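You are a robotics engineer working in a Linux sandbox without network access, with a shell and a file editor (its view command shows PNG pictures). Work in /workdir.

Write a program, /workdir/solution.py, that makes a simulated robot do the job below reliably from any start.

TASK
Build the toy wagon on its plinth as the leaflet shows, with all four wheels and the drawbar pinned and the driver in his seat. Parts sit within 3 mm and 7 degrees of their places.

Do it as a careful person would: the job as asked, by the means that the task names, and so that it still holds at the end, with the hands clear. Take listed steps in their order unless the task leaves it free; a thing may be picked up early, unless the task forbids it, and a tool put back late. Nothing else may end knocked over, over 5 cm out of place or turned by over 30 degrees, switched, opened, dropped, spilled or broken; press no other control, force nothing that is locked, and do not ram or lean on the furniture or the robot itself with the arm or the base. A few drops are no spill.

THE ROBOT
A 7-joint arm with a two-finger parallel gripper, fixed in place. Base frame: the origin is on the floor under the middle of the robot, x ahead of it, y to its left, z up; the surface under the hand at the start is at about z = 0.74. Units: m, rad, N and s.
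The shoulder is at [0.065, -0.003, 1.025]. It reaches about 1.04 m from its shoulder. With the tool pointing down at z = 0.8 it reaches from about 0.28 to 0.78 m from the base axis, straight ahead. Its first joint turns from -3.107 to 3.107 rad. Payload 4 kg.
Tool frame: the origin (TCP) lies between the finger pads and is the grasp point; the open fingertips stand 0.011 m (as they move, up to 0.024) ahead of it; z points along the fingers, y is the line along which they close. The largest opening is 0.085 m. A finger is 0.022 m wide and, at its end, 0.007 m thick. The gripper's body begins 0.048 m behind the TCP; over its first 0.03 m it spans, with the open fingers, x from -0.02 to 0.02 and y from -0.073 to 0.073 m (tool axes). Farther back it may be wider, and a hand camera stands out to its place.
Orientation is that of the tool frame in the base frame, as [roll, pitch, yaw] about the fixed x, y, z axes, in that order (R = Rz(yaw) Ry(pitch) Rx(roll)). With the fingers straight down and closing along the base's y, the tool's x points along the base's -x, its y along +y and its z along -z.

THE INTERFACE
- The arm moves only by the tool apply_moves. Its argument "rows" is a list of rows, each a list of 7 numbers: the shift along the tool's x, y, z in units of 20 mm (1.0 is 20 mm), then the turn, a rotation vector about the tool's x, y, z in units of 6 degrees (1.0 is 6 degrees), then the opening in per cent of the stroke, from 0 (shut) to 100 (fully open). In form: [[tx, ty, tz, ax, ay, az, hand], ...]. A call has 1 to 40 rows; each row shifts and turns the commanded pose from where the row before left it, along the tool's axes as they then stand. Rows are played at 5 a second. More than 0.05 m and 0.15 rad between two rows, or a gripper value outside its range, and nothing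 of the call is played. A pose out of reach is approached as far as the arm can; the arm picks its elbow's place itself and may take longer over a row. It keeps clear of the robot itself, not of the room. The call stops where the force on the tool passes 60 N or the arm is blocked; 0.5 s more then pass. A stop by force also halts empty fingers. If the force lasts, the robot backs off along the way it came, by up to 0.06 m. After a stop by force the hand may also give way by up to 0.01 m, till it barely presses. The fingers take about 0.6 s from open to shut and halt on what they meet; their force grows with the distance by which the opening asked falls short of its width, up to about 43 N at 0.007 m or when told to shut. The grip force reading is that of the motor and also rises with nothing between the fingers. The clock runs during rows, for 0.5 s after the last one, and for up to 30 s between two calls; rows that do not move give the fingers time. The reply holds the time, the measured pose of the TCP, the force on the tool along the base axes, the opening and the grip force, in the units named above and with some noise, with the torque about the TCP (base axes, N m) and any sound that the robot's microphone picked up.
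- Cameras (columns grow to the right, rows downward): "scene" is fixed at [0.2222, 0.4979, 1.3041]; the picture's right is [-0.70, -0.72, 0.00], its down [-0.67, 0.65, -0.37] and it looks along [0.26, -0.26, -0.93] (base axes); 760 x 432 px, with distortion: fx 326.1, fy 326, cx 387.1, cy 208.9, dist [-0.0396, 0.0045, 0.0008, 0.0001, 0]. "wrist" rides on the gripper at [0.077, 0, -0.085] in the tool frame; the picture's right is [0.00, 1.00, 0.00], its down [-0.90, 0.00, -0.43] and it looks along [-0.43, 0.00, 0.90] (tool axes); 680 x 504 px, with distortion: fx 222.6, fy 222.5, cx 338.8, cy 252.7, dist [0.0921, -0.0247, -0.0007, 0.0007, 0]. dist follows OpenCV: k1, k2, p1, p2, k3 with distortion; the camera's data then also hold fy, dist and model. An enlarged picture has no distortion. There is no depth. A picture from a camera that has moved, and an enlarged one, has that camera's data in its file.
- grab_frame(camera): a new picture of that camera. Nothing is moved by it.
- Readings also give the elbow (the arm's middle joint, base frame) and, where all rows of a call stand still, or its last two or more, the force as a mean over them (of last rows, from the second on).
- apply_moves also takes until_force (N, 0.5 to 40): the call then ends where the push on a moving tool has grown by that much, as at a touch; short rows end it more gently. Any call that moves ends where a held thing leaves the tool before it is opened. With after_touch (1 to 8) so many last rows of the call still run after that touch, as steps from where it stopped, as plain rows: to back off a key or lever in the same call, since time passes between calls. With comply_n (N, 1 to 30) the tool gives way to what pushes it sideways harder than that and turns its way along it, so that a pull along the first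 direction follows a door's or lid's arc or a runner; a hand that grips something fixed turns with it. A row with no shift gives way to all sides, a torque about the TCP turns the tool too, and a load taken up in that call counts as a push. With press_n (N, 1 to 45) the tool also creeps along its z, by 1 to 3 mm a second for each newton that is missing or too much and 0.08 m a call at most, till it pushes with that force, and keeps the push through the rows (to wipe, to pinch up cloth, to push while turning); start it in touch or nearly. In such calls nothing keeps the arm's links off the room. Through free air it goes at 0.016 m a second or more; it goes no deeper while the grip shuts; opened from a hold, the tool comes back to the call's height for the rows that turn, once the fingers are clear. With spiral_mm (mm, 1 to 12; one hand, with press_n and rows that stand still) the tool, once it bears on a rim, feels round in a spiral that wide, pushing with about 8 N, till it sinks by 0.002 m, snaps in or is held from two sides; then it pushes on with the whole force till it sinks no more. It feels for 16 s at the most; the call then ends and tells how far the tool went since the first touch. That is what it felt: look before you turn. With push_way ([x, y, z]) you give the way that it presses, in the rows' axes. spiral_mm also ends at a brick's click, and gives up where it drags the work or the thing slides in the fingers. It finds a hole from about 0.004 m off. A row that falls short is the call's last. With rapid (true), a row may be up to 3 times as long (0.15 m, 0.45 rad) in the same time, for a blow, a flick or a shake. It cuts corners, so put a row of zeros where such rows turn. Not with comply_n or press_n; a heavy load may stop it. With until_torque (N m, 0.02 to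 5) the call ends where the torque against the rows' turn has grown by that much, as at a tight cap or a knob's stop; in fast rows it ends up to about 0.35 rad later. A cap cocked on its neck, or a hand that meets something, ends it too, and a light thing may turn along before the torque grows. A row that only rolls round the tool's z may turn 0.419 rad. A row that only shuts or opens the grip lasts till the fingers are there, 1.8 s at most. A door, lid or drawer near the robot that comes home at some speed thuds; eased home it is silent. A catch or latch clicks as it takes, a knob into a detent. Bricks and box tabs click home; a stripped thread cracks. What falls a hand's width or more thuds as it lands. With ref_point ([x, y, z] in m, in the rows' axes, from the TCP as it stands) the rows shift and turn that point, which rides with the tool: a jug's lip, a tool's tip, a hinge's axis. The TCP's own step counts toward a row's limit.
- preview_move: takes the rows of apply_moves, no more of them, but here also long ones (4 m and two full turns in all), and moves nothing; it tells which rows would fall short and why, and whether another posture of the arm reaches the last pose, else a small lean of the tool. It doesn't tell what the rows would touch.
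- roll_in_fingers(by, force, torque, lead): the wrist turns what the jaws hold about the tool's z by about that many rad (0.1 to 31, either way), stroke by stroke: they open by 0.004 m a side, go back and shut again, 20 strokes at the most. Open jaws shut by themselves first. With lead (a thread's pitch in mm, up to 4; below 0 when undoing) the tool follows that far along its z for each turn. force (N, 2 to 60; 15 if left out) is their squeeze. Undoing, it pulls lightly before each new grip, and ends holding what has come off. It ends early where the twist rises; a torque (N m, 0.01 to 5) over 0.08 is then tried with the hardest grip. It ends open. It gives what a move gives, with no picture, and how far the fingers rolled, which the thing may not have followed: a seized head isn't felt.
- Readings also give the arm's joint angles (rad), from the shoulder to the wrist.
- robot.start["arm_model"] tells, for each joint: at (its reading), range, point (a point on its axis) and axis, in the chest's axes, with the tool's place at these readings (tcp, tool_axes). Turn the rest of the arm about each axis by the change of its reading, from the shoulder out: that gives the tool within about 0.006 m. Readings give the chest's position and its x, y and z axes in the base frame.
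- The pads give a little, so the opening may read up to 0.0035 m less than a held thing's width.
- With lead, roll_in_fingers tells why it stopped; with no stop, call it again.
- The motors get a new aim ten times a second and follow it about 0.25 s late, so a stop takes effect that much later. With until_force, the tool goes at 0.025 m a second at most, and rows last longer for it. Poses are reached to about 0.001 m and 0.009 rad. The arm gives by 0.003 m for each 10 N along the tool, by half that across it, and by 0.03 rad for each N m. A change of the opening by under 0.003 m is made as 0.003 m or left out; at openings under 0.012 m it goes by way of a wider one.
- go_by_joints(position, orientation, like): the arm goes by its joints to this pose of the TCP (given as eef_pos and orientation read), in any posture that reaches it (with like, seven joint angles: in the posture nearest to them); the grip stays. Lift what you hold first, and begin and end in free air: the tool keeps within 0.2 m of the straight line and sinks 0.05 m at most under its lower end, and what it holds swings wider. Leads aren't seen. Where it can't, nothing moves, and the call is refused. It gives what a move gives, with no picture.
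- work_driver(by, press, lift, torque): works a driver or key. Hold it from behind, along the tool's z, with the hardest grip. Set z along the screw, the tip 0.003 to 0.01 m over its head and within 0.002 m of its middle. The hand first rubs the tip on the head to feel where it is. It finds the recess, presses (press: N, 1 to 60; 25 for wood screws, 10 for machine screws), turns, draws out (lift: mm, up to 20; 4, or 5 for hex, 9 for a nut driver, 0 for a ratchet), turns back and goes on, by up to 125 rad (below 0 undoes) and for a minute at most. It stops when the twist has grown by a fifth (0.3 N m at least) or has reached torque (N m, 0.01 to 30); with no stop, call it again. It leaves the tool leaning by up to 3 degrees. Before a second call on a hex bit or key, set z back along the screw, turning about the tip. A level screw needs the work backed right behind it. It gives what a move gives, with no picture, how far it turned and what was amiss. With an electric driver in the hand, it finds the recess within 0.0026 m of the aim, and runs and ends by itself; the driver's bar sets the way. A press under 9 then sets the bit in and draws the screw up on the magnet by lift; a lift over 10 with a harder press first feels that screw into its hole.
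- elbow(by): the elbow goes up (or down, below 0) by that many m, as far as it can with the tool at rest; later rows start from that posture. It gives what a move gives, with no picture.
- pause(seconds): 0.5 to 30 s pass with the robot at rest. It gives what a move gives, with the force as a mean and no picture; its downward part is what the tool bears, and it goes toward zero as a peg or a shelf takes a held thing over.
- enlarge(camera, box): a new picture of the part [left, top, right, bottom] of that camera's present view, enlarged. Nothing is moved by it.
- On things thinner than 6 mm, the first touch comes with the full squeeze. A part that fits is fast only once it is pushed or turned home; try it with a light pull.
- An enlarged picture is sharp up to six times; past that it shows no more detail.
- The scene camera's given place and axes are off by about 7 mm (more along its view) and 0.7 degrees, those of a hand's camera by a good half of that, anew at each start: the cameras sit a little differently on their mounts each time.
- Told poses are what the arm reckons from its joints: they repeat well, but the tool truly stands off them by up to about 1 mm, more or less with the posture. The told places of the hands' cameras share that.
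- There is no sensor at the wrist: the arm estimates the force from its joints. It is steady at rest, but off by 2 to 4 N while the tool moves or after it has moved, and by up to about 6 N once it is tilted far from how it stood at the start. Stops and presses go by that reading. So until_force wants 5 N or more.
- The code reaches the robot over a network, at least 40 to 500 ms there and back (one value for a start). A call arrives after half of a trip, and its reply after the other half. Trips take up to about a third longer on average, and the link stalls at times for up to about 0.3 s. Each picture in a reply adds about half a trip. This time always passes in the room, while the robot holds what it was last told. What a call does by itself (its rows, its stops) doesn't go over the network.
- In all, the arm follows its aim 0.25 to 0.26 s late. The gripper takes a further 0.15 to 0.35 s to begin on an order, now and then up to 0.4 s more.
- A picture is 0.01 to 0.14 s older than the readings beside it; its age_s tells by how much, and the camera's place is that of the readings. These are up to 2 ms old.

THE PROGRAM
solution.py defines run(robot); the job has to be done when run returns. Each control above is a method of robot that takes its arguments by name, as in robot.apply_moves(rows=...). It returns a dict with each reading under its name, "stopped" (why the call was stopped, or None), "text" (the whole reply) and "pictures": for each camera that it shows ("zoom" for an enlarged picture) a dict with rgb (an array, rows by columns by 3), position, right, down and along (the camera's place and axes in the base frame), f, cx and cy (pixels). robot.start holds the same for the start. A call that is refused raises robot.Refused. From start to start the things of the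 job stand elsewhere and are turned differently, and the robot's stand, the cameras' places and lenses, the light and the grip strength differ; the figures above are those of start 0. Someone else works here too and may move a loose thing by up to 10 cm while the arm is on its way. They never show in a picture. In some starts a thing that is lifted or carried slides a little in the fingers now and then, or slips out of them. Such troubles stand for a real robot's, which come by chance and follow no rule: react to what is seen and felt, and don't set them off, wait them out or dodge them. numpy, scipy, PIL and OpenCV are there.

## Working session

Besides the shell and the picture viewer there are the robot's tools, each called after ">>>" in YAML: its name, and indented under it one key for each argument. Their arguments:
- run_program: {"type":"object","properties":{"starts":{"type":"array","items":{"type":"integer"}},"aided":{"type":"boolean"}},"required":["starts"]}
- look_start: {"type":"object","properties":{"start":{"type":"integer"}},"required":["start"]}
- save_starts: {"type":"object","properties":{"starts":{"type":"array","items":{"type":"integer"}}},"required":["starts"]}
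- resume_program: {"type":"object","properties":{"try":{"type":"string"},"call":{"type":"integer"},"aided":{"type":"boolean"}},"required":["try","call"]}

Start 0 reads:
clock: 0.0
eef_pos: [0.2457, 0.3593, 1.0357]
orientation: [-3.141, 0.0, -3.141]
wrist_force: [0.0, 0.0, 0.0]
ft_torque: [0.0, 0.0, 0.0]
opening: 0.0852
gripper_force: 0.0
joint angles: [1.056, 0.248, -0.044, 1.606, 0.01, 1.288, 2.039]
elbow: [0.115, 0.0869, 1.433]
chest position: [0.0, -0.0002, 1.0249]
chest axes: [[1.0, 0.0, 0.0], [0.0, 1.0, 0.0], [0.0, 0.0, 1.0]]
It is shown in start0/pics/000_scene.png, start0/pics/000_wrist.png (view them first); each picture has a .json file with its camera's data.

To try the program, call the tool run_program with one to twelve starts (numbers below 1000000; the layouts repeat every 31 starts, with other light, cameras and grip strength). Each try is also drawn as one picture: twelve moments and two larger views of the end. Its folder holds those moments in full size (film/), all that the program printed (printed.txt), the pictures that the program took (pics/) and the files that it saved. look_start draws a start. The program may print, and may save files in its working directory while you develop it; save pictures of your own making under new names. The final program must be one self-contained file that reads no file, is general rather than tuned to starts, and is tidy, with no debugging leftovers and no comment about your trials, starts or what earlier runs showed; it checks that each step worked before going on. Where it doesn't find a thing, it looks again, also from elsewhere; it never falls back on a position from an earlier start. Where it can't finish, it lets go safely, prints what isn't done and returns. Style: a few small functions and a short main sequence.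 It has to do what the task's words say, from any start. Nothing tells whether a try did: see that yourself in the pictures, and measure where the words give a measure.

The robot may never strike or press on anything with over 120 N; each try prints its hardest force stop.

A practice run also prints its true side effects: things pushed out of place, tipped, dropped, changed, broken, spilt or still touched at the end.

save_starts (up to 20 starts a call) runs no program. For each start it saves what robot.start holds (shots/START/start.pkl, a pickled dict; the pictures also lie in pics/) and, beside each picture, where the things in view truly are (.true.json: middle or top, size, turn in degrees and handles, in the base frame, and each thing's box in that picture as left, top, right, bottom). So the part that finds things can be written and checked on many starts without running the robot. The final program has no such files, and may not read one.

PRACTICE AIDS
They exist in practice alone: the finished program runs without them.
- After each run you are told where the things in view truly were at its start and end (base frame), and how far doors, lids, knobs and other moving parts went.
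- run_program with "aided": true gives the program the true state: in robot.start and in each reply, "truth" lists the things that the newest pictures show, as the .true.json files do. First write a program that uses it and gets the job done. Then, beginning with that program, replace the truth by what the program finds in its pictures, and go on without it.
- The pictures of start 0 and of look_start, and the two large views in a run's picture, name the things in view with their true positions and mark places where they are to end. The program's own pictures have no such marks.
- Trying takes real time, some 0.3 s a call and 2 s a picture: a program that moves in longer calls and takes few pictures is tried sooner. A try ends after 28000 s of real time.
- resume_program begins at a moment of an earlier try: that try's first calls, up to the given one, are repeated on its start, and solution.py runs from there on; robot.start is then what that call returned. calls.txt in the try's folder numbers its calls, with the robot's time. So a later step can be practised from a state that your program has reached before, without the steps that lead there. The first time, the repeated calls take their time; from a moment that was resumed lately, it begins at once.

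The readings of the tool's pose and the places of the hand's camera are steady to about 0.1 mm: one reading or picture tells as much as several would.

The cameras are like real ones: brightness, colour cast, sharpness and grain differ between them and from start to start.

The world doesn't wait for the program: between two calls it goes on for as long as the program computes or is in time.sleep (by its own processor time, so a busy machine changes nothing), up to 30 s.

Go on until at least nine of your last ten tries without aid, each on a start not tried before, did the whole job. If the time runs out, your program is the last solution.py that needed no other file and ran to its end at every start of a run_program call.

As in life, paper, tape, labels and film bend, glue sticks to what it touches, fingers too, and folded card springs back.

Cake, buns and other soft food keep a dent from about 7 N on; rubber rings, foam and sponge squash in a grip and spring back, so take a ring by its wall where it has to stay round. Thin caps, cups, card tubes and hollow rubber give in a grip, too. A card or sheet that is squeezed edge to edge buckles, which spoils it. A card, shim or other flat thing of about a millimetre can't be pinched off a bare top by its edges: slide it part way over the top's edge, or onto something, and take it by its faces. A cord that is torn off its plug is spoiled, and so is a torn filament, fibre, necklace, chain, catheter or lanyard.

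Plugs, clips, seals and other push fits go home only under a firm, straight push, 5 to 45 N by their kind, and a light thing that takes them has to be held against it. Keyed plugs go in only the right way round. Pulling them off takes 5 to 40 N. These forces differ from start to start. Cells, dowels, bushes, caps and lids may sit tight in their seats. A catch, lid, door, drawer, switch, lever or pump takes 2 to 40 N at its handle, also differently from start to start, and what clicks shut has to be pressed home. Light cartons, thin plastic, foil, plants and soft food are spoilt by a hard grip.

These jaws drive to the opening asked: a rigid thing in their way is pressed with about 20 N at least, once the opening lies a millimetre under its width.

```bash
cd /workdir && ls -laR . | head -50 && cat start0/pics/*.json
```

```text
.:
total 16
drwxr-xr-x  4 agent agent 4096 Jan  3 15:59 .
drwxr-xr-x 22 root  root  4096 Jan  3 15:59 ..
drwxr-xr-x  2 agent agent 4096 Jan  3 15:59 pics
drwxr-xr-x  3 agent agent 4096 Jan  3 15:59 start0

./pics:
total 8
drwxr-xr-x 2 agent agent 4096 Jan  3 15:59 .
drwxr-xr-x 4 agent agent 4096 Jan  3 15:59 ..

./start0:
total 12
drwxr-xr-x 3 agent agent 4096 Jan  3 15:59 .
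drwxr-xr-x 4 agent agent 4096 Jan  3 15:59 ..
drwxr-xr-x 2 agent agent 4096 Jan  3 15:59 pics

./start0/pics:
total 1032
drwxr-xr-x 2 agent agent   4096 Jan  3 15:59 .
drwxr-xr-x 3 agent agent   4096 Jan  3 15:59 ..
-rw-r--r-- 1 agent agent    276 Jan  1  1970 000_scene.json
-rw-r--r-- 1 agent agent 544806 Jan  1  1970 000_scene.png
-rw-r--r-- 1 agent agent    273 Jan  1  1970 000_wrist.json
-rw-r--r-- 1 agent agent 491221 Jan  1  1970 000_wrist.png
{"position": [0.2222, 0.4979, 1.3041], "right": [-0.6976, -0.7165, 0.0], "down": [-0.6666, 0.649, -0.3666], "along": [0.2627, -0.2558, -0.9304], "f": 326.1, "cx": 387.1, "cy": 208.9, "fy": 326.0, "dist": [-0.0396, 0.0045, 0.0008, 0.0001, 0], "model": "radial", "age_s": 0.029}{"position": [0.1681, 0.3584, 1.122], "right": [0.0009, 1.0, 0.0003], "down": [0.9026, -0.001, 0.4303], "along": [0.4303, -0.0001, -0.9026], "f": 222.6, "cx": 338.8, "cy": 252.7, "fy": 222.5, "dist": [0.0921, -0.0247, -0.0007, 0.0007, 0], "model": "radial", "age_s": 0.025}
```

View /workdir/start0/pics/000_scene.png

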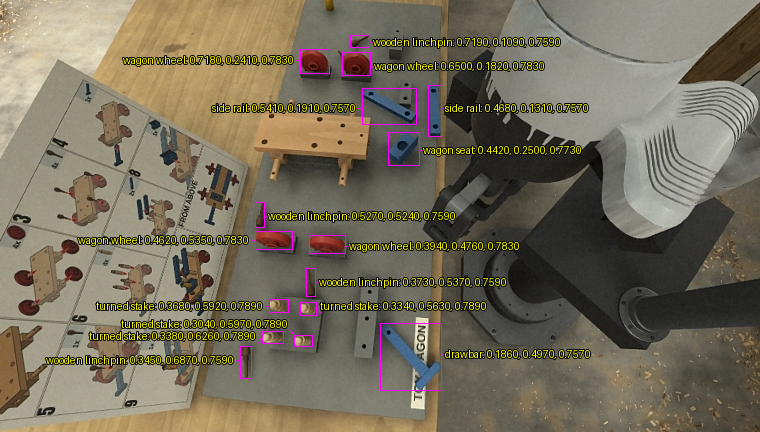

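View /workdir/start0/pics/000_wrist.png

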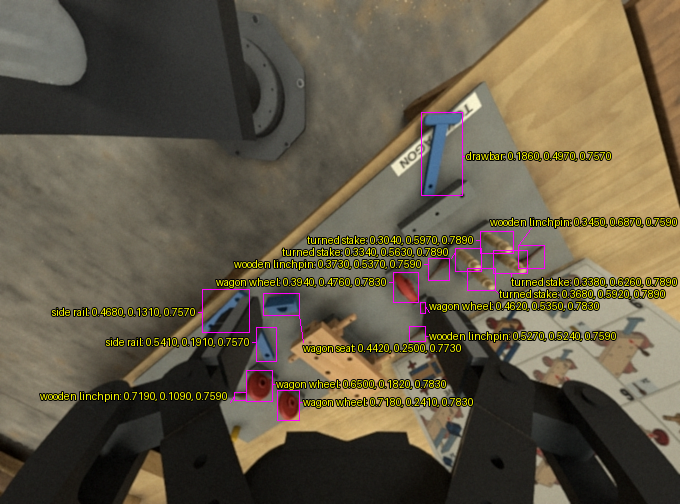

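>>> save_starts:
  starts: [0,1,2,3,4,5,6,7,8,9,10,11,12,13,14,15,16,17,18,19]

```text
shots/0: start.pkl, pics/000_scene.true.json, pics/000_wrist.true.json
shots/1: start.pkl, pics/000_scene.true.json, pics/000_wrist.true.json
shots/2: start.pkl, pics/000_scene.true.json, pics/000_wrist.true.json
shots/3: start.pkl, pics/000_scene.true.json, pics/000_wrist.true.json
shots/4: start.pkl, pics/000_scene.true.json, pics/000_wrist.true.json
shots/5: start.pkl, pics/000_scene.true.json, pics/000_wrist.true.json
shots/6: start.pkl, pics/000_scene.true.json, pics/000_wrist.true.json
shots/7: start.pkl, pics/000_scene.true.json, pics/000_wrist.true.json
shots/8: start.pkl, pics/000_scene.true.json, pics/000_wrist.true.json
shots/9: start.pkl, pics/000_scene.true.json, pics/000_wrist.true.json
shots/10: start.pkl, pics/000_scene.true.json, pics/000_wrist.true.json
shots/11: start.pkl, pics/000_scene.true.json, pics/000_wrist.true.json
shots/12: start.pkl, pics/000_scene.true.json, pics/000_wrist.true.json
shots/13: start.pkl, pics/000_scene.true.json, pics/000_wrist.true.json
shots/14: start.pkl, pics/000_scene.true.json, pics/000_wrist.true.json
shots/15: start.pkl, pics/000_scene.true.json, pics/000_wrist.true.json
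shots/16: start.pkl, pics/000_scene.true.json, pics/000_wrist.true.json
shots/17: start.pkl, pics/000_scene.true.json, pics/000_wrist.true.json
shots/18: start.pkl, pics/000_scene.true.json, pics/000_wrist.true.json
shots/19: start.pkl, pics/000_scene.true.json, pics/000_wrist.true.json
```

>>> look_start:
  start: 1

```text
clock: 0.0
eef_pos: [0.4592, 0.0249, 1.0446]
orientation: [-3.14, 0.002, -3.141]
wrist_force: [0.0, 0.0, 0.0]
ft_torque: [0.0, 0.0, 0.0]
opening: 0.0853
gripper_force: 0.1
joint angles: [-0.749, 0.489, -1.244, 1.574, 0.468, 1.417, 2.609]
elbow: [0.194, -0.138, 1.3991]
chest position: [0.0001, 0.0, 1.0248]
chest axes: [[1.0, 0.0003, 0.0], [-0.0003, 1.0, 0.0], [0.0, 0.0, 1.0]]
pictures: runs/002_start1/pics/000_scene.png, runs/002_start1/pics/000_wrist.png
```

```bash
cd /workdir && ls -R shots/0 runs | head -50 && cat shots/0/pics/000_scene.true.json && echo && cat shots/0/pics/000_wrist.true.json; python3 -c "
import pickle
d=pickle.load(open('shots/0/start.pkl','rb'))
for k,v in d.items():
    if k!='pictures': print(k,':',v)
print(d['pictures']['scene'].keys())
"; nproc; free -g; python3 -V; pip list 2>/dev/null
```

```text
runs:
002_start1

runs/002_start1:
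pics

runs/002_start1/pics:
000_scene.json
000_scene.png
000_wrist.json
000_wrist.png

shots/0:
pics
start.pkl

shots/0/pics:
000_scene.json
000_scene.png
000_scene.true.json
000_wrist.json
000_wrist.png
000_wrist.true.json
{"time_s": 0.0, "things": [{"name": "wooden linchpin", "centre": [0.345, 0.687, 0.759], "size": [0.014, 0.014, 0.046], "yaw": 57.0, "tilt": 90, "foot_top_z": [0.752, 0.766], "box": [240, 346, 251, 378]}, {"name": "wooden linchpin", "centre": [0.373, 0.537, 0.759], "size": [0.014, 0.014, 0.046], "yaw": -121.0, "tilt": 90, "foot_top_z": [0.752, 0.766], "box": [306, 268, 315, 296]}, {"name": "wooden linchpin", "centre": [0.527, 0.524, 0.759], "size": [0.014, 0.014, 0.046], "yaw": -134.0, "tilt": 90, "foot_top_z": [0.752, 0.766], "box": [255, 202, 264, 227]}, {"name": "wooden linchpin", "centre": [0.719, 0.109, 0.759], "size": [0.014, 0.014, 0.046], "yaw": 172.0, "tilt": 90, "foot_top_z": [0.752, 0.766], "box": [350, 35, 369, 47]}, {"name": "wagon wheel", "centre": [0.394, 0.476, 0.783], "size": [0.058, 0.058, 0.024], "yaw": 41.0, "tilt": 90, "foot_top_z": [0.753, 0.813], "box": [309, 235, 345, 253]}, {"name": "wagon wheel", "centre": [0.462, 0.535, 0.783], "size": [0.058, 0.058, 0.024], "yaw": 41.0, "tilt": 90, "foot_top_z": [0.753, 0.813], "box": [255, 231, 292, 249]}, {"name": "wagon wheel", "centre": [0.65, 0.182, 0.783], "size": [0.058, 0.058, 0.024], "yaw": 41.0, "tilt": 90, "foot_top_z": [0.753, 0.813], "box": [342, 52, 370, 75]}, {"name": "wagon wheel", "centre": [0.718, 0.241, 0.783], "size": [0.058, 0.058, 0.024], "yaw": 41.0, "tilt": 90, "foot_top_z": [0.753, 0.813], "box": [300, 49, 329, 73]}, {"name": "turned stake", "centre": [0.304, 0.597, 0.789], "size": [0.015, 0.015, 0.068], "yaw": -49.0, "tilt": 0, "foot_top_z": [0.755, 0.823], "box": [294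, 335, 312, 346]}, {"name": "turned stake", "centre": [0.338, 0.626, 0.789], "size": [0.015, 0.015, 0.068], "yaw": -49.0, "tilt": 0, "foot_top_z": [0.755, 0.823], "box": [262, 331, 283, 343]}, {"name": "turned stake", "centre": [0.334, 0.563, 0.789], "size": [0.015, 0.015, 0.068], "yaw": -49.0, "tilt": 0, "foot_top_z": [0.755, 0.823], "box": [300, 302, 316, 315]}, {"name": "turned stake", "centre": [0.368, 0.592, 0.789], "size": [0.015, 0.015, 0.068], "yaw": -49.0, "tilt": 0, "foot_top_z": [0.755, 0.823], "box": [269, 299, 288, 312]}, {"name": "side rail", "centre": [0.541, 0.191, 0.757], "size": [0.02, 0.122, 0.011], "yaw": 102.0, "tilt": 0, "foot_top_z": [0.752, 0.763], "box": [362, 88, 416, 124]}, {"name": "side rail", "centre": [0.468, 0.131, 0.757], "size": [0.02, 0.122, 0.011], "yaw": -135.0, "tilt": 0, "foot_top_z": [0.752, 0.763], "box": [428, 85, 441, 136]}, {"name": "drawbar", "centre": [0.186, 0.497, 0.757], "size": [0.048, 0.106, 0.01], "yaw": -90.0, "tilt": 0, "foot_top_z": [0.752, 0.762], "box": [380, 323, 441, 390]}, {"name": "wagon seat", "centre": [0.442, 0.25, 0.773], "size": [0.056, 0.03, 0.042], "yaw": 98.0, "tilt": 0, "foot_top_z": [0.752, 0.794], "box": [388, 132, 419, 165]}]}
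{"time_s": 0.0, "things": [{"name": "wooden linchpin", "centre": [0.345, 0.687, 0.759], "size": [0.014, 0.014, 0.046], "yaw": 57.0, "tilt": 90, "foot_top_z": [0.752, 0.766], "box": [518, 245, 544, 268]}, {"name": "wooden linchpin", "centre": [0.373, 0.537, 0.759], "size": [0.014, 0.014, 0.046], "yaw": -121.0, "tilt": 90, "foot_top_z": [0.752, 0.766], "box": [428, 258, 449, 280]}, {"name": "wooden linchpin", "centre": [0.527, 0.524, 0.759], "size": [0.014, 0.014, 0.046], "yaw": -134.0, "tilt": 90, "foot_top_z": [0.752, 0.766], "box": [409, 326, 425, 341]}, {"name": "wooden linchpin", "centre": [0.719, 0.109, 0.759], "size": [0.014, 0.014, 0.046], "yaw": 172.0, "tilt": 90, "foot_top_z": [0.752, 0.766], "box": [234, 392, 246, 400]}, {"name": "wagon wheel", "centre": [0.394, 0.476, 0.783], "size": [0.058, 0.058, 0.024], "yaw": 41.0, "tilt": 90, "foot_top_z": [0.753, 0.813], "box": [393, 272, 418, 302]}, {"name": "wagon wheel", "centre": [0.462, 0.535, 0.783], "size": [0.058, 0.058, 0.024], "yaw": 41.0, "tilt": 90, "foot_top_z": [0.753, 0.813], "box": [420, 302, 425, 313]}, {"name": "wagon wheel", "centre": [0.65, 0.182, 0.783], "size": [0.058, 0.058, 0.024], "yaw": 41.0, "tilt": 90, "foot_top_z": [0.753, 0.813], "box": [246, 370, 272, 401]}, {"name": "wagon wheel", "centre": [0.718, 0.241, 0.783], "size": [0.058, 0.058, 0.024], "yaw": 41.0, "tilt": 90, "foot_top_z": [0.753, 0.813], "box": [277, 390, 299, 420]}, {"name": "turned stake", "centre": [0.304, 0.597, 0.789], "size": [0.015, 0.015, 0.068], "yaw": -49.0, "tilt": 0, "foot_top_z": [0.755, 0.823], "box": [480, 231, 513, 253]}, {"name": "turned stake", "centre": [0.338, 0.626, 0.789], "size": [0.015, 0.015, 0.068], "yaw": -49.0, "tilt": 0, "foot_top_z": [0.755, 0.823], "box": [493, 250, 527, 273]}, {"name": "turned stake",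 "centre": [0.334, 0.563, 0.789], "size": [0.015, 0.015, 0.068], "yaw": -49.0, "tilt": 0, "foot_top_z": [0.755, 0.823], "box": [455, 248, 481, 271]}, {"name": "turned stake", "centre": [0.368, 0.592, 0.789], "size": [0.015, 0.015, 0.068], "yaw": -49.0, "tilt": 0, "foot_top_z": [0.755, 0.823], "box": [467, 268, 495, 290]}, {"name": "side rail", "centre": [0.541, 0.191, 0.757], "size": [0.02, 0.122, 0.011], "yaw": 102.0, "tilt": 0, "foot_top_z": [0.752, 0.763], "box": [256, 327, 276, 361]}, {"name": "side rail", "centre": [0.468, 0.131, 0.757], "size": [0.02, 0.122, 0.011], "yaw": -135.0, "tilt": 0, "foot_top_z": [0.752, 0.763], "box": [202, 289, 249, 332]}, {"name": "drawbar", "centre": [0.186, 0.497, 0.757], "size": [0.048, 0.106, 0.01], "yaw": -90.0, "tilt": 0, "foot_top_z": [0.752, 0.762], "box": [421, 112, 462, 195]}, {"name": "wagon seat", "centre": [0.442, 0.25, 0.773], "size": [0.056, 0.03, 0.042], "yaw": 98.0, "tilt": 0, "foot_top_z": [0.752, 0.794], "box": [263, 293, 299, 315]}]}stopped : None
text : clock: 0.0
eef_pos: [0.2457, 0.3593, 1.0357]
orientation: [-3.141, 0.0, -3.141]
wrist_force: [0.0, 0.0, 0.0]
ft_torque: [0.0, 0.0, 0.0]
opening: 0.0852
gripper_force: 0.0
joint angles: [1.056, 0.248, -0.044, 1.606, 0.01, 1.288, 2.039]
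elbow: [0.115, 0.0869, 1.433]
chest position: [0.0, -0.0002, 1.0249]
chest axes: [[1.0, 0.0, 0.0], [0.0, 1.0, 0.0], [0.0, 0.0, 1.0]]
clock : 0.0
eef_pos : [0.2457, 0.3593, 1.0357]
orientation : [-3.141, 0.0, -3.141]
wrist_force : [0.0, 0.0, 0.0]
ft_torque : [0.0, 0.0, 0.0]
opening : 0.0852
gripper_force : 0.0
joint angles : [1.056, 0.248, -0.044, 1.606, 0.01, 1.288, 2.039]
elbow : [0.115, 0.0869, 1.433]
chest position : [0.0, -0.0002, 1.0249]
chest axes : [[1.0, 0.0, 0.0], [0.0, 1.0, 0.0], [0.0, 0.0, 1.0]]
arm_model : {'at': [1.05627, 0.24731, -0.04416, 1.6057, 0.011, 1.28858, 2.03907], 'range': [[-3.05433, 3.05433], [-2.19911, 2.19911], [-3.05433, 3.05433], [0.03491, 2.53073], [-3.05433, 3.05433], [-2.04204, 2.04204], [-3.05433, 3.05433]], 'point': [[0.06, 0.0, -0.1284], [0.0647, -0.0026, 0.0], [0.0956, 0.0391, 0.204], [0.1152, 0.0868, 0.408], [0.2, 0.2683, 0.3501], [0.2458, 0.3592, 0.3206], [0.2456, 0.3593, 0.1531]], 'axis': [[0.0, 0.0, 1.0], [-0.8705, 0.4921, 0.0], [-0.1205, -0.2131, -0.9696], [-0.8907, 0.4544, 0.0108], [-0.4338, -0.857, 0.2783], [-0.8922, 0.4517, 0.0002], [0.0001, -0.0002, 1.0]], 'slides': [False, False, False, False, False, False, False], 'tcp': [0.2456, 0.3593, 0.0111], 'tool_axes': [[-1.0, 0.0003, 0.0001], [0.0003, 1.0, 0.0002], [-0.0001, 0.0002, -1.0]]}
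dict_keys(['position', 'right', 'down', 'along', 'f', 'cx', 'cy', 'fy', 'dist', 'model', 'age_s', 'rgb'])
2
               total        used        free      shared  buff/cache   available
Mem:               3           0           3           0           0           3
Swap:              0           0           0
Python 3.13.15
```

View /workdir/runs/002_start1/pics/000_scene.png

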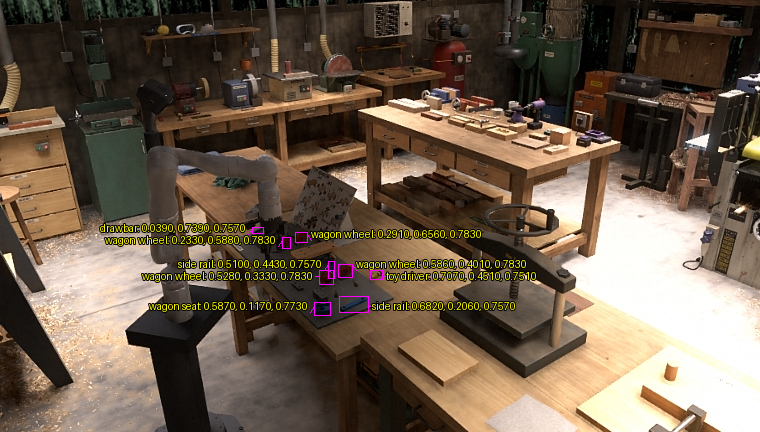

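View /workdir/runs/002_start1/pics/000_wrist.png

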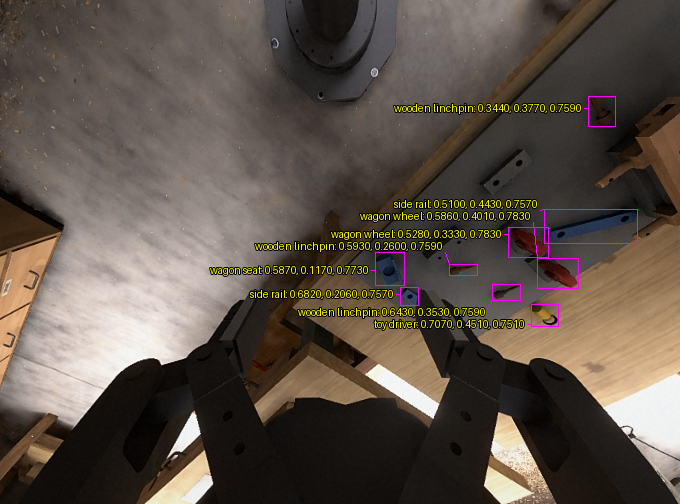

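>>> save_starts:
  starts: [20,21,22,23,24,25,26,27,28,29,30]

```text
shots/20: start.pkl, pics/000_scene.true.json, pics/000_wrist.true.json
shots/21: start.pkl, pics/000_scene.true.json, pics/000_wrist.true.json
shots/22: start.pkl, pics/000_scene.true.json, pics/000_wrist.true.json
shots/23: start.pkl, pics/000_scene.true.json, pics/000_wrist.true.json
shots/24: start.pkl, pics/000_scene.true.json, pics/000_wrist.true.json
shots/25: start.pkl, pics/000_scene.true.json, pics/000_wrist.true.json
shots/26: start.pkl, pics/000_scene.true.json, pics/000_wrist.true.json
shots/27: start.pkl, pics/000_scene.true.json, pics/000_wrist.true.json
shots/28: start.pkl, pics/000_scene.true.json, pics/000_wrist.true.json
shots/29: start.pkl, pics/000_scene.true.json, pics/000_wrist.true.json
shots/30: start.pkl, pics/000_scene.true.json, pics/000_wrist.true.json
```

```bash
cd /workdir && mkdir -p tmp && cat > tmp/mont.py <<'E'
import cv2, numpy as np, sys
def mont(files, cols, out, scale=1.0, labels=None):
    ims=[cv2.imread(f) if isinstance(f,str) else f for f in files]
    ims=[cv2.resize(i,None,fx=scale,fy=scale,interpolation=cv2.INTER_AREA if scale<1 else cv2.INTER_CUBIC) for i in ims]
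    h=max(i.shape[0] for i in ims); w=max(i.shape[1] for i in ims)
    rows=(len(ims)+cols-1)//cols
    M=np.zeros((rows*h,cols*w,3),np.uint8)
    for k,i in enumerate(ims):
        r,c=divmod(k,cols)
        M[r*h:r*h+i.shape[0],c*w:c*w+i.shape[1]]=i
        if labels: cv2.putText(M,str(labels[k]),(c*w+3,r*h+16),0,0.55,(0,255,255),2)
    cv2.imwrite(out,M)
E
python3 -c "
import sys; sys.path.insert(0,'tmp')
from mont import mont
mont([f'shots/{i}/pics/000_scene.png' for i in range(0,12)],3,'tmp/a.png',0.8,list(range(12)))
mont([f'shots/{i}/pics/000_wrist.png' for i in range(0,12)],4,'tmp/b.png',0.7,list(range(12)))
"; python3 -c "
import numpy, scipy, cv2, PIL; print(numpy.__version__, scipy.__version__, cv2.__version__, PIL.__version__)"; which gcc g++ cc; python3 -c "import torch" ; python3 -c "import mujoco"; python3 -c "import matplotlib"
```

```text
2.3.5 1.16.1 4.12.0 12.3.0which: no gcc in (/usr/local/sbin:/usr/local/bin:/usr/sbin:/usr/bin:/sbin:/bin)
which: no g++ in (/usr/local/sbin:/usr/local/bin:/usr/sbin:/usr/bin:/sbin:/bin)
which: no cc in (/usr/local/sbin:/usr/local/bin:/usr/sbin:/usr/bin:/sbin:/bin)
Traceback (most recent call last):
  File "<string>", line 1, in <module>
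    import torch
ModuleNotFoundError: No module named 'torch'
Traceback (most recent call last):
  File "<string>", line 1, in <module>
    import matplotlib
ModuleNotFoundError: No module named 'matplotlib'
```

View /workdir/tmp/a.png

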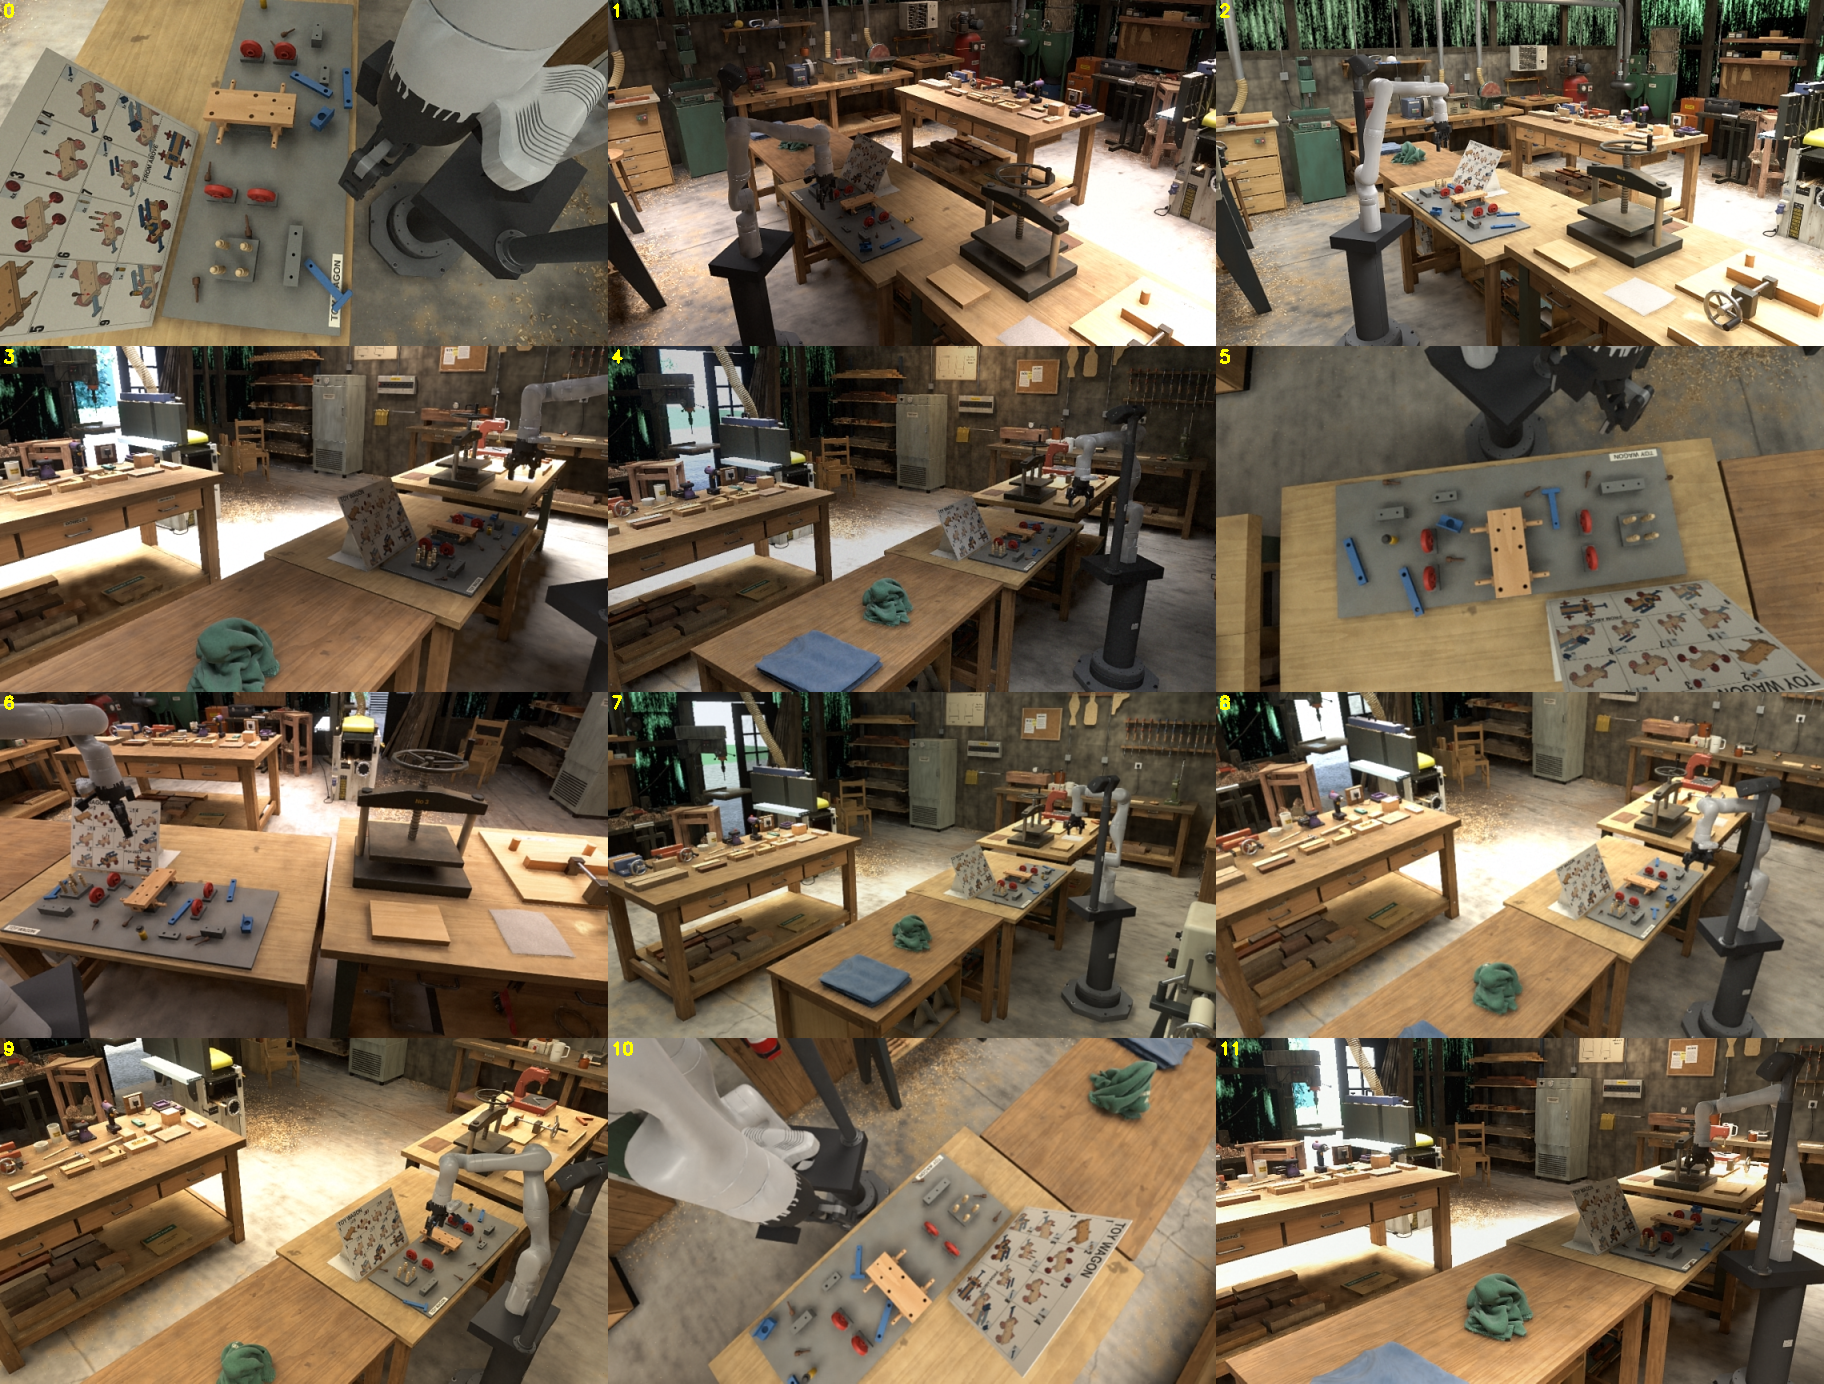

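View /workdir/tmp/b.png

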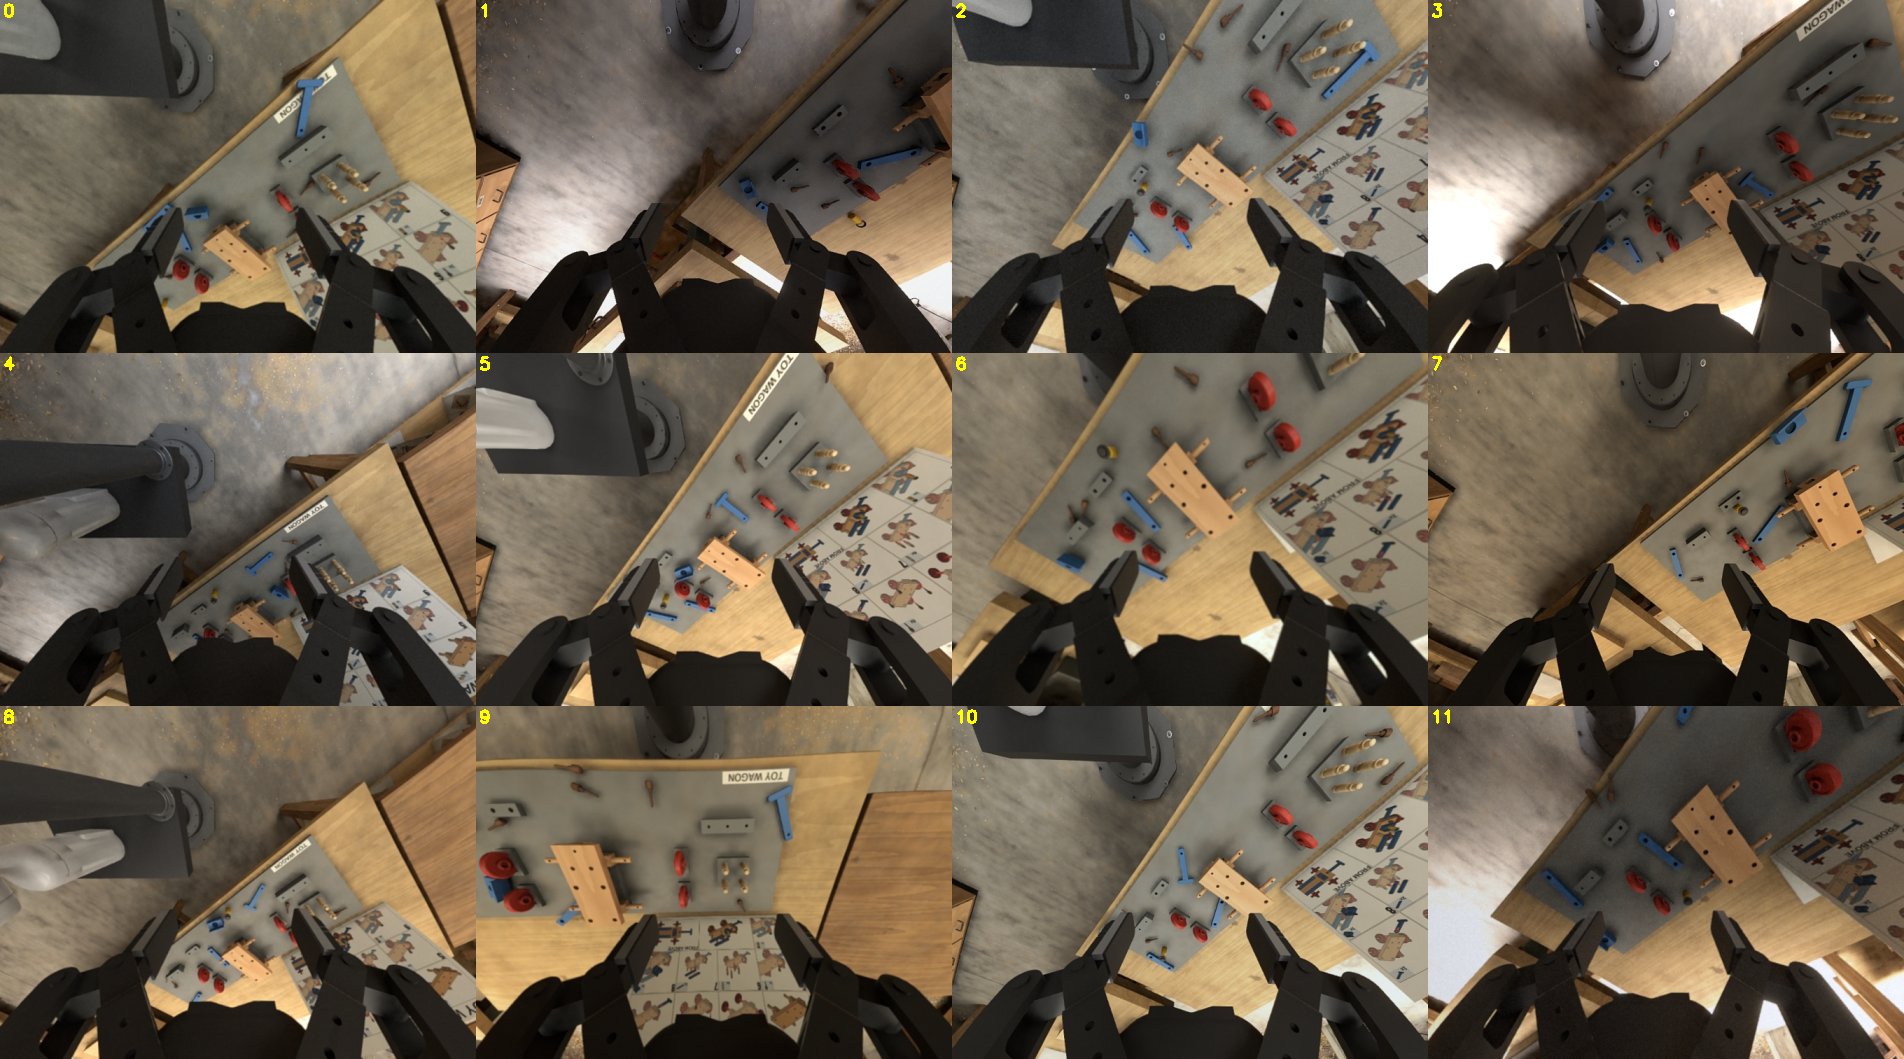

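```bash
cd /workdir && cat > tmp/list.py <<'E'
import json,pickle,numpy as np
for s in range(31):
    T={}
    for c in ['scene','wrist']:
        for t in json.load(open(f'shots/{s}/pics/000_{c}.true.json'))['things']:
            T[(t['name'],tuple(t['centre']))]=t
    d=pickle.load(open(f'shots/{s}/start.pkl','rb'))
    from collections import Counter
    w=[t for k,t in T.items() if k[0]=='wagon wheel']
    print(s,d['eef_pos'],'cam',np.round(d['pictures']['scene']['position'],2),'f',d['pictures']['wrist']['f'],dict(Counter(k[0].split()[-1] for k in T)), [ (t['centre'],t['yaw']) for t in w][:1])
E
python3 tmp/list.py
```

```text
0 [0.2457, 0.3593, 1.0357] cam [0.22 0.5  1.3 ] f 222.6 {'linchpin': 4, 'wheel': 4, 'stake': 4, 'rail': 2, 'drawbar': 1, 'seat': 1} [([0.394, 0.476, 0.783], 41.0)]
1 [0.4592, 0.0249, 1.0446] cam [ 1.25 -1.57  1.96] f 222.6 {'linchpin': 3, 'wheel': 4, 'rail': 2, 'drawbar': 1, 'seat': 1, 'driver': 1} [([0.233, 0.588, 0.783], 49.0)]
2 [0.3047, 0.3446, 1.0936] cam [ 1.34 -1.83  1.64] f 222.6 {'linchpin': 5, 'wheel': 4, 'stake': 4, 'rail': 2, 'drawbar': 1} [([0.234, 0.502, 0.783], 50.0)]
3 [0.4252, 0.1749, 1.0715] cam [-0.85  1.32  1.42] f 222.6 {'linchpin': 5, 'wheel': 4, 'stake': 4, 'rail': 2, 'drawbar': 1} [([0.449, 0.448, 0.783], 38.0)]
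4 [0.0054, 0.3765, 1.0931] cam [-1.92  1.73  1.68] f 222.6 {'linchpin': 4, 'wheel': 4, 'stake': 4, 'rail': 2, 'drawbar': 1, 'seat': 1} [([0.326, 0.559, 0.783], 41.0)]
5 [0.1834, 0.4104, 1.101] cam [0.4  0.5  1.46] f 222.6 {'linchpin': 5, 'wheel': 4, 'stake': 4, 'rail': 2, 'drawbar': 1} [([0.221, 0.548, 0.783], 51.0)]
6 [0.4359, 0.3247, 1.0514] cam [ 0.4  -0.64  1.47] f 222.6 {'linchpin': 5, 'wheel': 4, 'stake': 4, 'rail': 2, 'drawbar': 1} [([0.275, 0.442, 0.783], 43.0)]
7 [0.4592, 0.0235, 1.1002] cam [-2.33  1.87  1.91] f 222.6 {'linchpin': 2, 'wheel': 4, 'stake': 4, 'rail': 2, 'drawbar': 1, 'seat': 1, 'driver': 1} [([0.347, 0.532, 0.783], 41.0)]
8 [0.0272, 0.3754, 1.1359] cam [-1.71  1.48  2.16] f 222.6 {'linchpin': 4, 'wheel': 4, 'stake': 4, 'rail': 2, 'drawbar': 1, 'seat': 1} [([0.323, 0.526, 0.783], 42.0)]
9 [0.4297, 0.1636, 1.0558] cam [-0.26  1.62  2.24] f 222.6 {'linchpin': 5, 'wheel': 4, 'stake': 4, 'rail': 2, 'drawbar': 1} [([0.468, 0.085, 0.783], 1.0)]
10 [0.335, 0.3141, 1.1009] cam [0.4  0.5  1.46] f 222.6 {'linchpin': 5, 'wheel': 4, 'stake': 4, 'rail': 2, 'drawbar': 1} [([0.278, 0.52, 0.783], 52.0)]
11 [0.4363, 0.2044, 1.0393] cam [-1.58  1.37  1.48] f 222.6 {'linchpin': 4, 'wheel': 4, 'stake': 4, 'rail': 2, 'drawbar': 1, 'seat': 1} [([0.255, 0.428, 0.783], 43.0)]
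12 [0.1505, 0.434, 1.037] cam [-1.55  1.16  1.61] f 222.6 {'linchpin': 4, 'wheel': 4, 'stake': 4, 'rail': 2, 'drawbar': 1, 'seat': 1} [([0.328, 0.56, 0.783], 49.0)]
13 [0.1399, 0.4378, 1.0518] cam [-1.5   1.3   1.61] f 222.6 {'linchpin': 4, 'wheel': 4, 'stake': 4, 'rail': 2, 'drawbar': 1, 'seat': 1} [([0.261, 0.464, 0.783], 41.0)]
14 [0.2103, 0.3119, 1.1446] cam [-1.47  1.12  1.85] f 222.6 {'linchpin': 5, 'wheel': 4, 'stake': 4, 'rail': 2, 'drawbar': 1} [([0.334, 0.43, 0.783], 47.0)]
15 [0.4363, -0.1453, 1.1414] cam [1.23 1.39 1.57] f 222.6 {'linchpin': 3, 'wheel': 4, 'stake': 4, 'rail': 2, 'drawbar': 1, 'seat': 1, 'driver': 1} [([0.556, -0.339, 0.783], -48.0)]
16 [0.5009, 0.054, 1.0584] cam [ 1.63 -1.87  1.46] f 222.6 {'linchpin': 3, 'wheel': 4, 'stake': 4, 'rail': 2, 'drawbar': 1, 'seat': 1, 'driver': 1} [([0.388, 0.493, 0.783], 49.0)]
17 [0.2779, 0.4144, 1.0385] cam [ 1.29 -2.32  2.29] f 222.6 {'linchpin': 4, 'wheel': 4, 'stake': 4, 'rail': 2, 'drawbar': 1, 'seat': 1} [([0.282, 0.535, 0.783], 43.0)]
18 [0.4464, -0.1094, 1.1433] cam [-0.57  2.64  1.47] f 222.6 {'linchpin': 4, 'wheel': 4, 'stake': 4, 'rail': 2, 'drawbar': 1, 'seat': 1} [([0.549, 0.36, 0.783], 5.0)]
19 [0.4499, 0.052, 1.1356] cam [-1.97  1.46  1.51] f 222.6 {'linchpin': 5, 'wheel': 4, 'stake': 4, 'rail': 2, 'drawbar': 1} [([0.287, 0.402, 0.783], 45.0)]
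20 [0.0769, 0.3683, 1.1115] cam [-1.77  1.15  2.11] f 222.6 {'linchpin': 3, 'wheel': 4, 'stake': 4, 'rail': 2, 'drawbar': 1, 'seat': 1, 'driver': 1} [([0.281, 0.482, 0.783], 48.0)]
21 [0.153, 0.3439, 1.1234] cam [ 1.41 -2.56  1.86] f 222.6 {'linchpin': 5, 'wheel': 4, 'stake': 4, 'rail': 2, 'drawbar': 1} [([0.279, 0.406, 0.783], 45.0)]
22 [0.4402, 0.1327, 1.0371] cam [-1.23  1.23  1.44] f 222.6 {'linchpin': 5, 'wheel': 4, 'stake': 4, 'rail': 2, 'drawbar': 1} [([0.207, 0.467, 0.783], 43.0)]
23 [0.4269, 0.1845, 1.0675] cam [-1.73  1.14  1.59] f 222.6 {'linchpin': 5, 'wheel': 4, 'stake': 4, 'rail': 2, 'drawbar': 1} [([0.174, 0.509, 0.783], 50.0)]
24 [0.375, -0.0279, 1.1244] cam [-0.9   1.08  1.47] f 222.6 {'linchpin': 5, 'wheel': 4, 'stake': 4, 'rail': 2, 'drawbar': 1} [([0.375, 0.376, 0.783], 41.0)]
25 [0.4592, 0.0262, 1.0634] cam [0.06 0.5  1.47] f 222.6 {'linchpin': 5, 'wheel': 4, 'stake': 4, 'rail': 2, 'drawbar': 1} [([0.319, 0.449, 0.783], 41.0)]
26 [0.4322, -0.1648, 1.0963] cam [0.4  0.65 1.47] f 222.6 {'linchpin': 5, 'wheel': 4, 'stake': 4, 'rail': 2, 'drawbar': 1} [([0.353, 0.34, 0.783], 41.0)]
27 [0.1667, 0.3372, 1.1326] cam [-1.74  1.48  1.72] f 222.6 {'linchpin': 4, 'wheel': 4, 'stake': 4, 'rail': 2, 'drawbar': 1, 'seat': 1} [([0.426, 0.448, 0.783], 43.0)]
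28 [0.4119, 0.0899, 1.096] cam [ 1.27 -2.21  2.12] f 222.6 {'linchpin': 3, 'wheel': 4, 'stake': 3, 'rail': 2, 'drawbar': 1, 'seat': 1, 'driver': 1, 'chassis': 1} [([0.237, 0.526, 0.783], 46.0)]
29 [0.2502, 0.2814, 1.1158] cam [-0.95  1.3   1.55] f 222.6 {'linchpin': 4, 'wheel': 4, 'stake': 4, 'rail': 2, 'drawbar': 1, 'seat': 1} [([0.307, 0.491, 0.783], 38.0)]
30 [0.1532, 0.3444, 1.1299] cam [ 1.66 -2.35  1.89] f 222.6 {'linchpin': 5, 'wheel': 4, 'stake': 4, 'rail': 2, 'drawbar': 1} [([0.356, 0.529, 0.783], 48.0)]
```

```bash
cd /workdir && cat > tmp/base.py <<'E'
import numpy as np, cv2, pickle, json
from scipy.spatial.transform import Rotation as Rot

def pose_of(r):
    return np.array(r['eef_pos'],float), Rot.from_euler('xyz', r['orientation']).as_matrix()

def down(yaw, tilt=0.0):
    """tool z down; the camera side (tool x) points along yaw"""
    x=np.array([np.cos(yaw),np.sin(yaw),0]); z=np.array([0,0,-1.0])
    R=np.column_stack([x,np.cross(z,x),z])
    return R@Rot.from_rotvec([0,tilt,0]).as_matrix()

class Arm:
    def __init__(s,robot):
        s.robot=robot; s.last=robot.start; s.p,s.R=pose_of(s.last); s.hand=100
    def rows(s,p0,R0,p,R,hand,step=0.045,turn=0.14):
        rv=Rot.from_matrix(R0.T@R).as_rotvec()
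        n=int(max(1,np.ceil(np.linalg.norm(p-p0)/step),np.ceil(np.linalg.norm(rv)/turn)))
        out=[];Rc=R0
        for i in range(n):
            out.append([*(Rc.T@(p-p0)/n/0.02),*(rv/n/np.radians(6)),hand])
            Rc=Rc@Rot.from_rotvec(rv/n).as_matrix()
        return [[float(v) for v in r] for r in out]
    def move(s,p,R=None,hand=None,**kw):
        p=np.array(p,float)
        if R is None:R=s.R
        if hand is not None:s.hand=hand
        rk={k:kw.pop(k) for k in ('step','turn') if k in kw}
        rows=s.rows(s.p,s.R,p,R,s.hand,**rk)
        for i in range(0,len(rows),40):
            s.last=s.robot.apply_moves(rows=rows[i:i+40],**kw)
        s.p,s.R=p,R
        return s.last
E
cat tmp/base.py > solution.py && cat >> solution.py <<'E'

def run(robot):
    a=Arm(robot)
    print([k for k in robot.start.keys()])
    print(robot.start.get('truth'))
    z=robot.enlarge(camera='scene',box=[0,50,260,430])
    print(z['text']); print({k:(v if k!='rgb' else v.shape) for k,v in z['pictures']['zoom'].items()})
    # look at leaflet
    u=np.array([np.cos(np.radians(41)),np.sin(np.radians(41)),0]); v=np.array([-u[1],u[0],0])
    r=a.move([0.42,0.52,1.05],down(np.radians(41+180),np.radians(0)))
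    print(r['text']); print(r.keys(), r['pictures'].keys())
    r=a.move([0.46,0.56,1.03],down(np.radians(41+180),np.radians(-70)))
    print(r['text'])
    r=robot.grab_frame(camera='wrist'); print(r['text'])
    z=robot.enlarge(camera='wrist',box=[170,0,510,252])
    print(z['text']); print({k:(v if k!='rgb' else v.shape) for k,v in z['pictures']['zoom'].items()})
E
```

```text
(no output)
```

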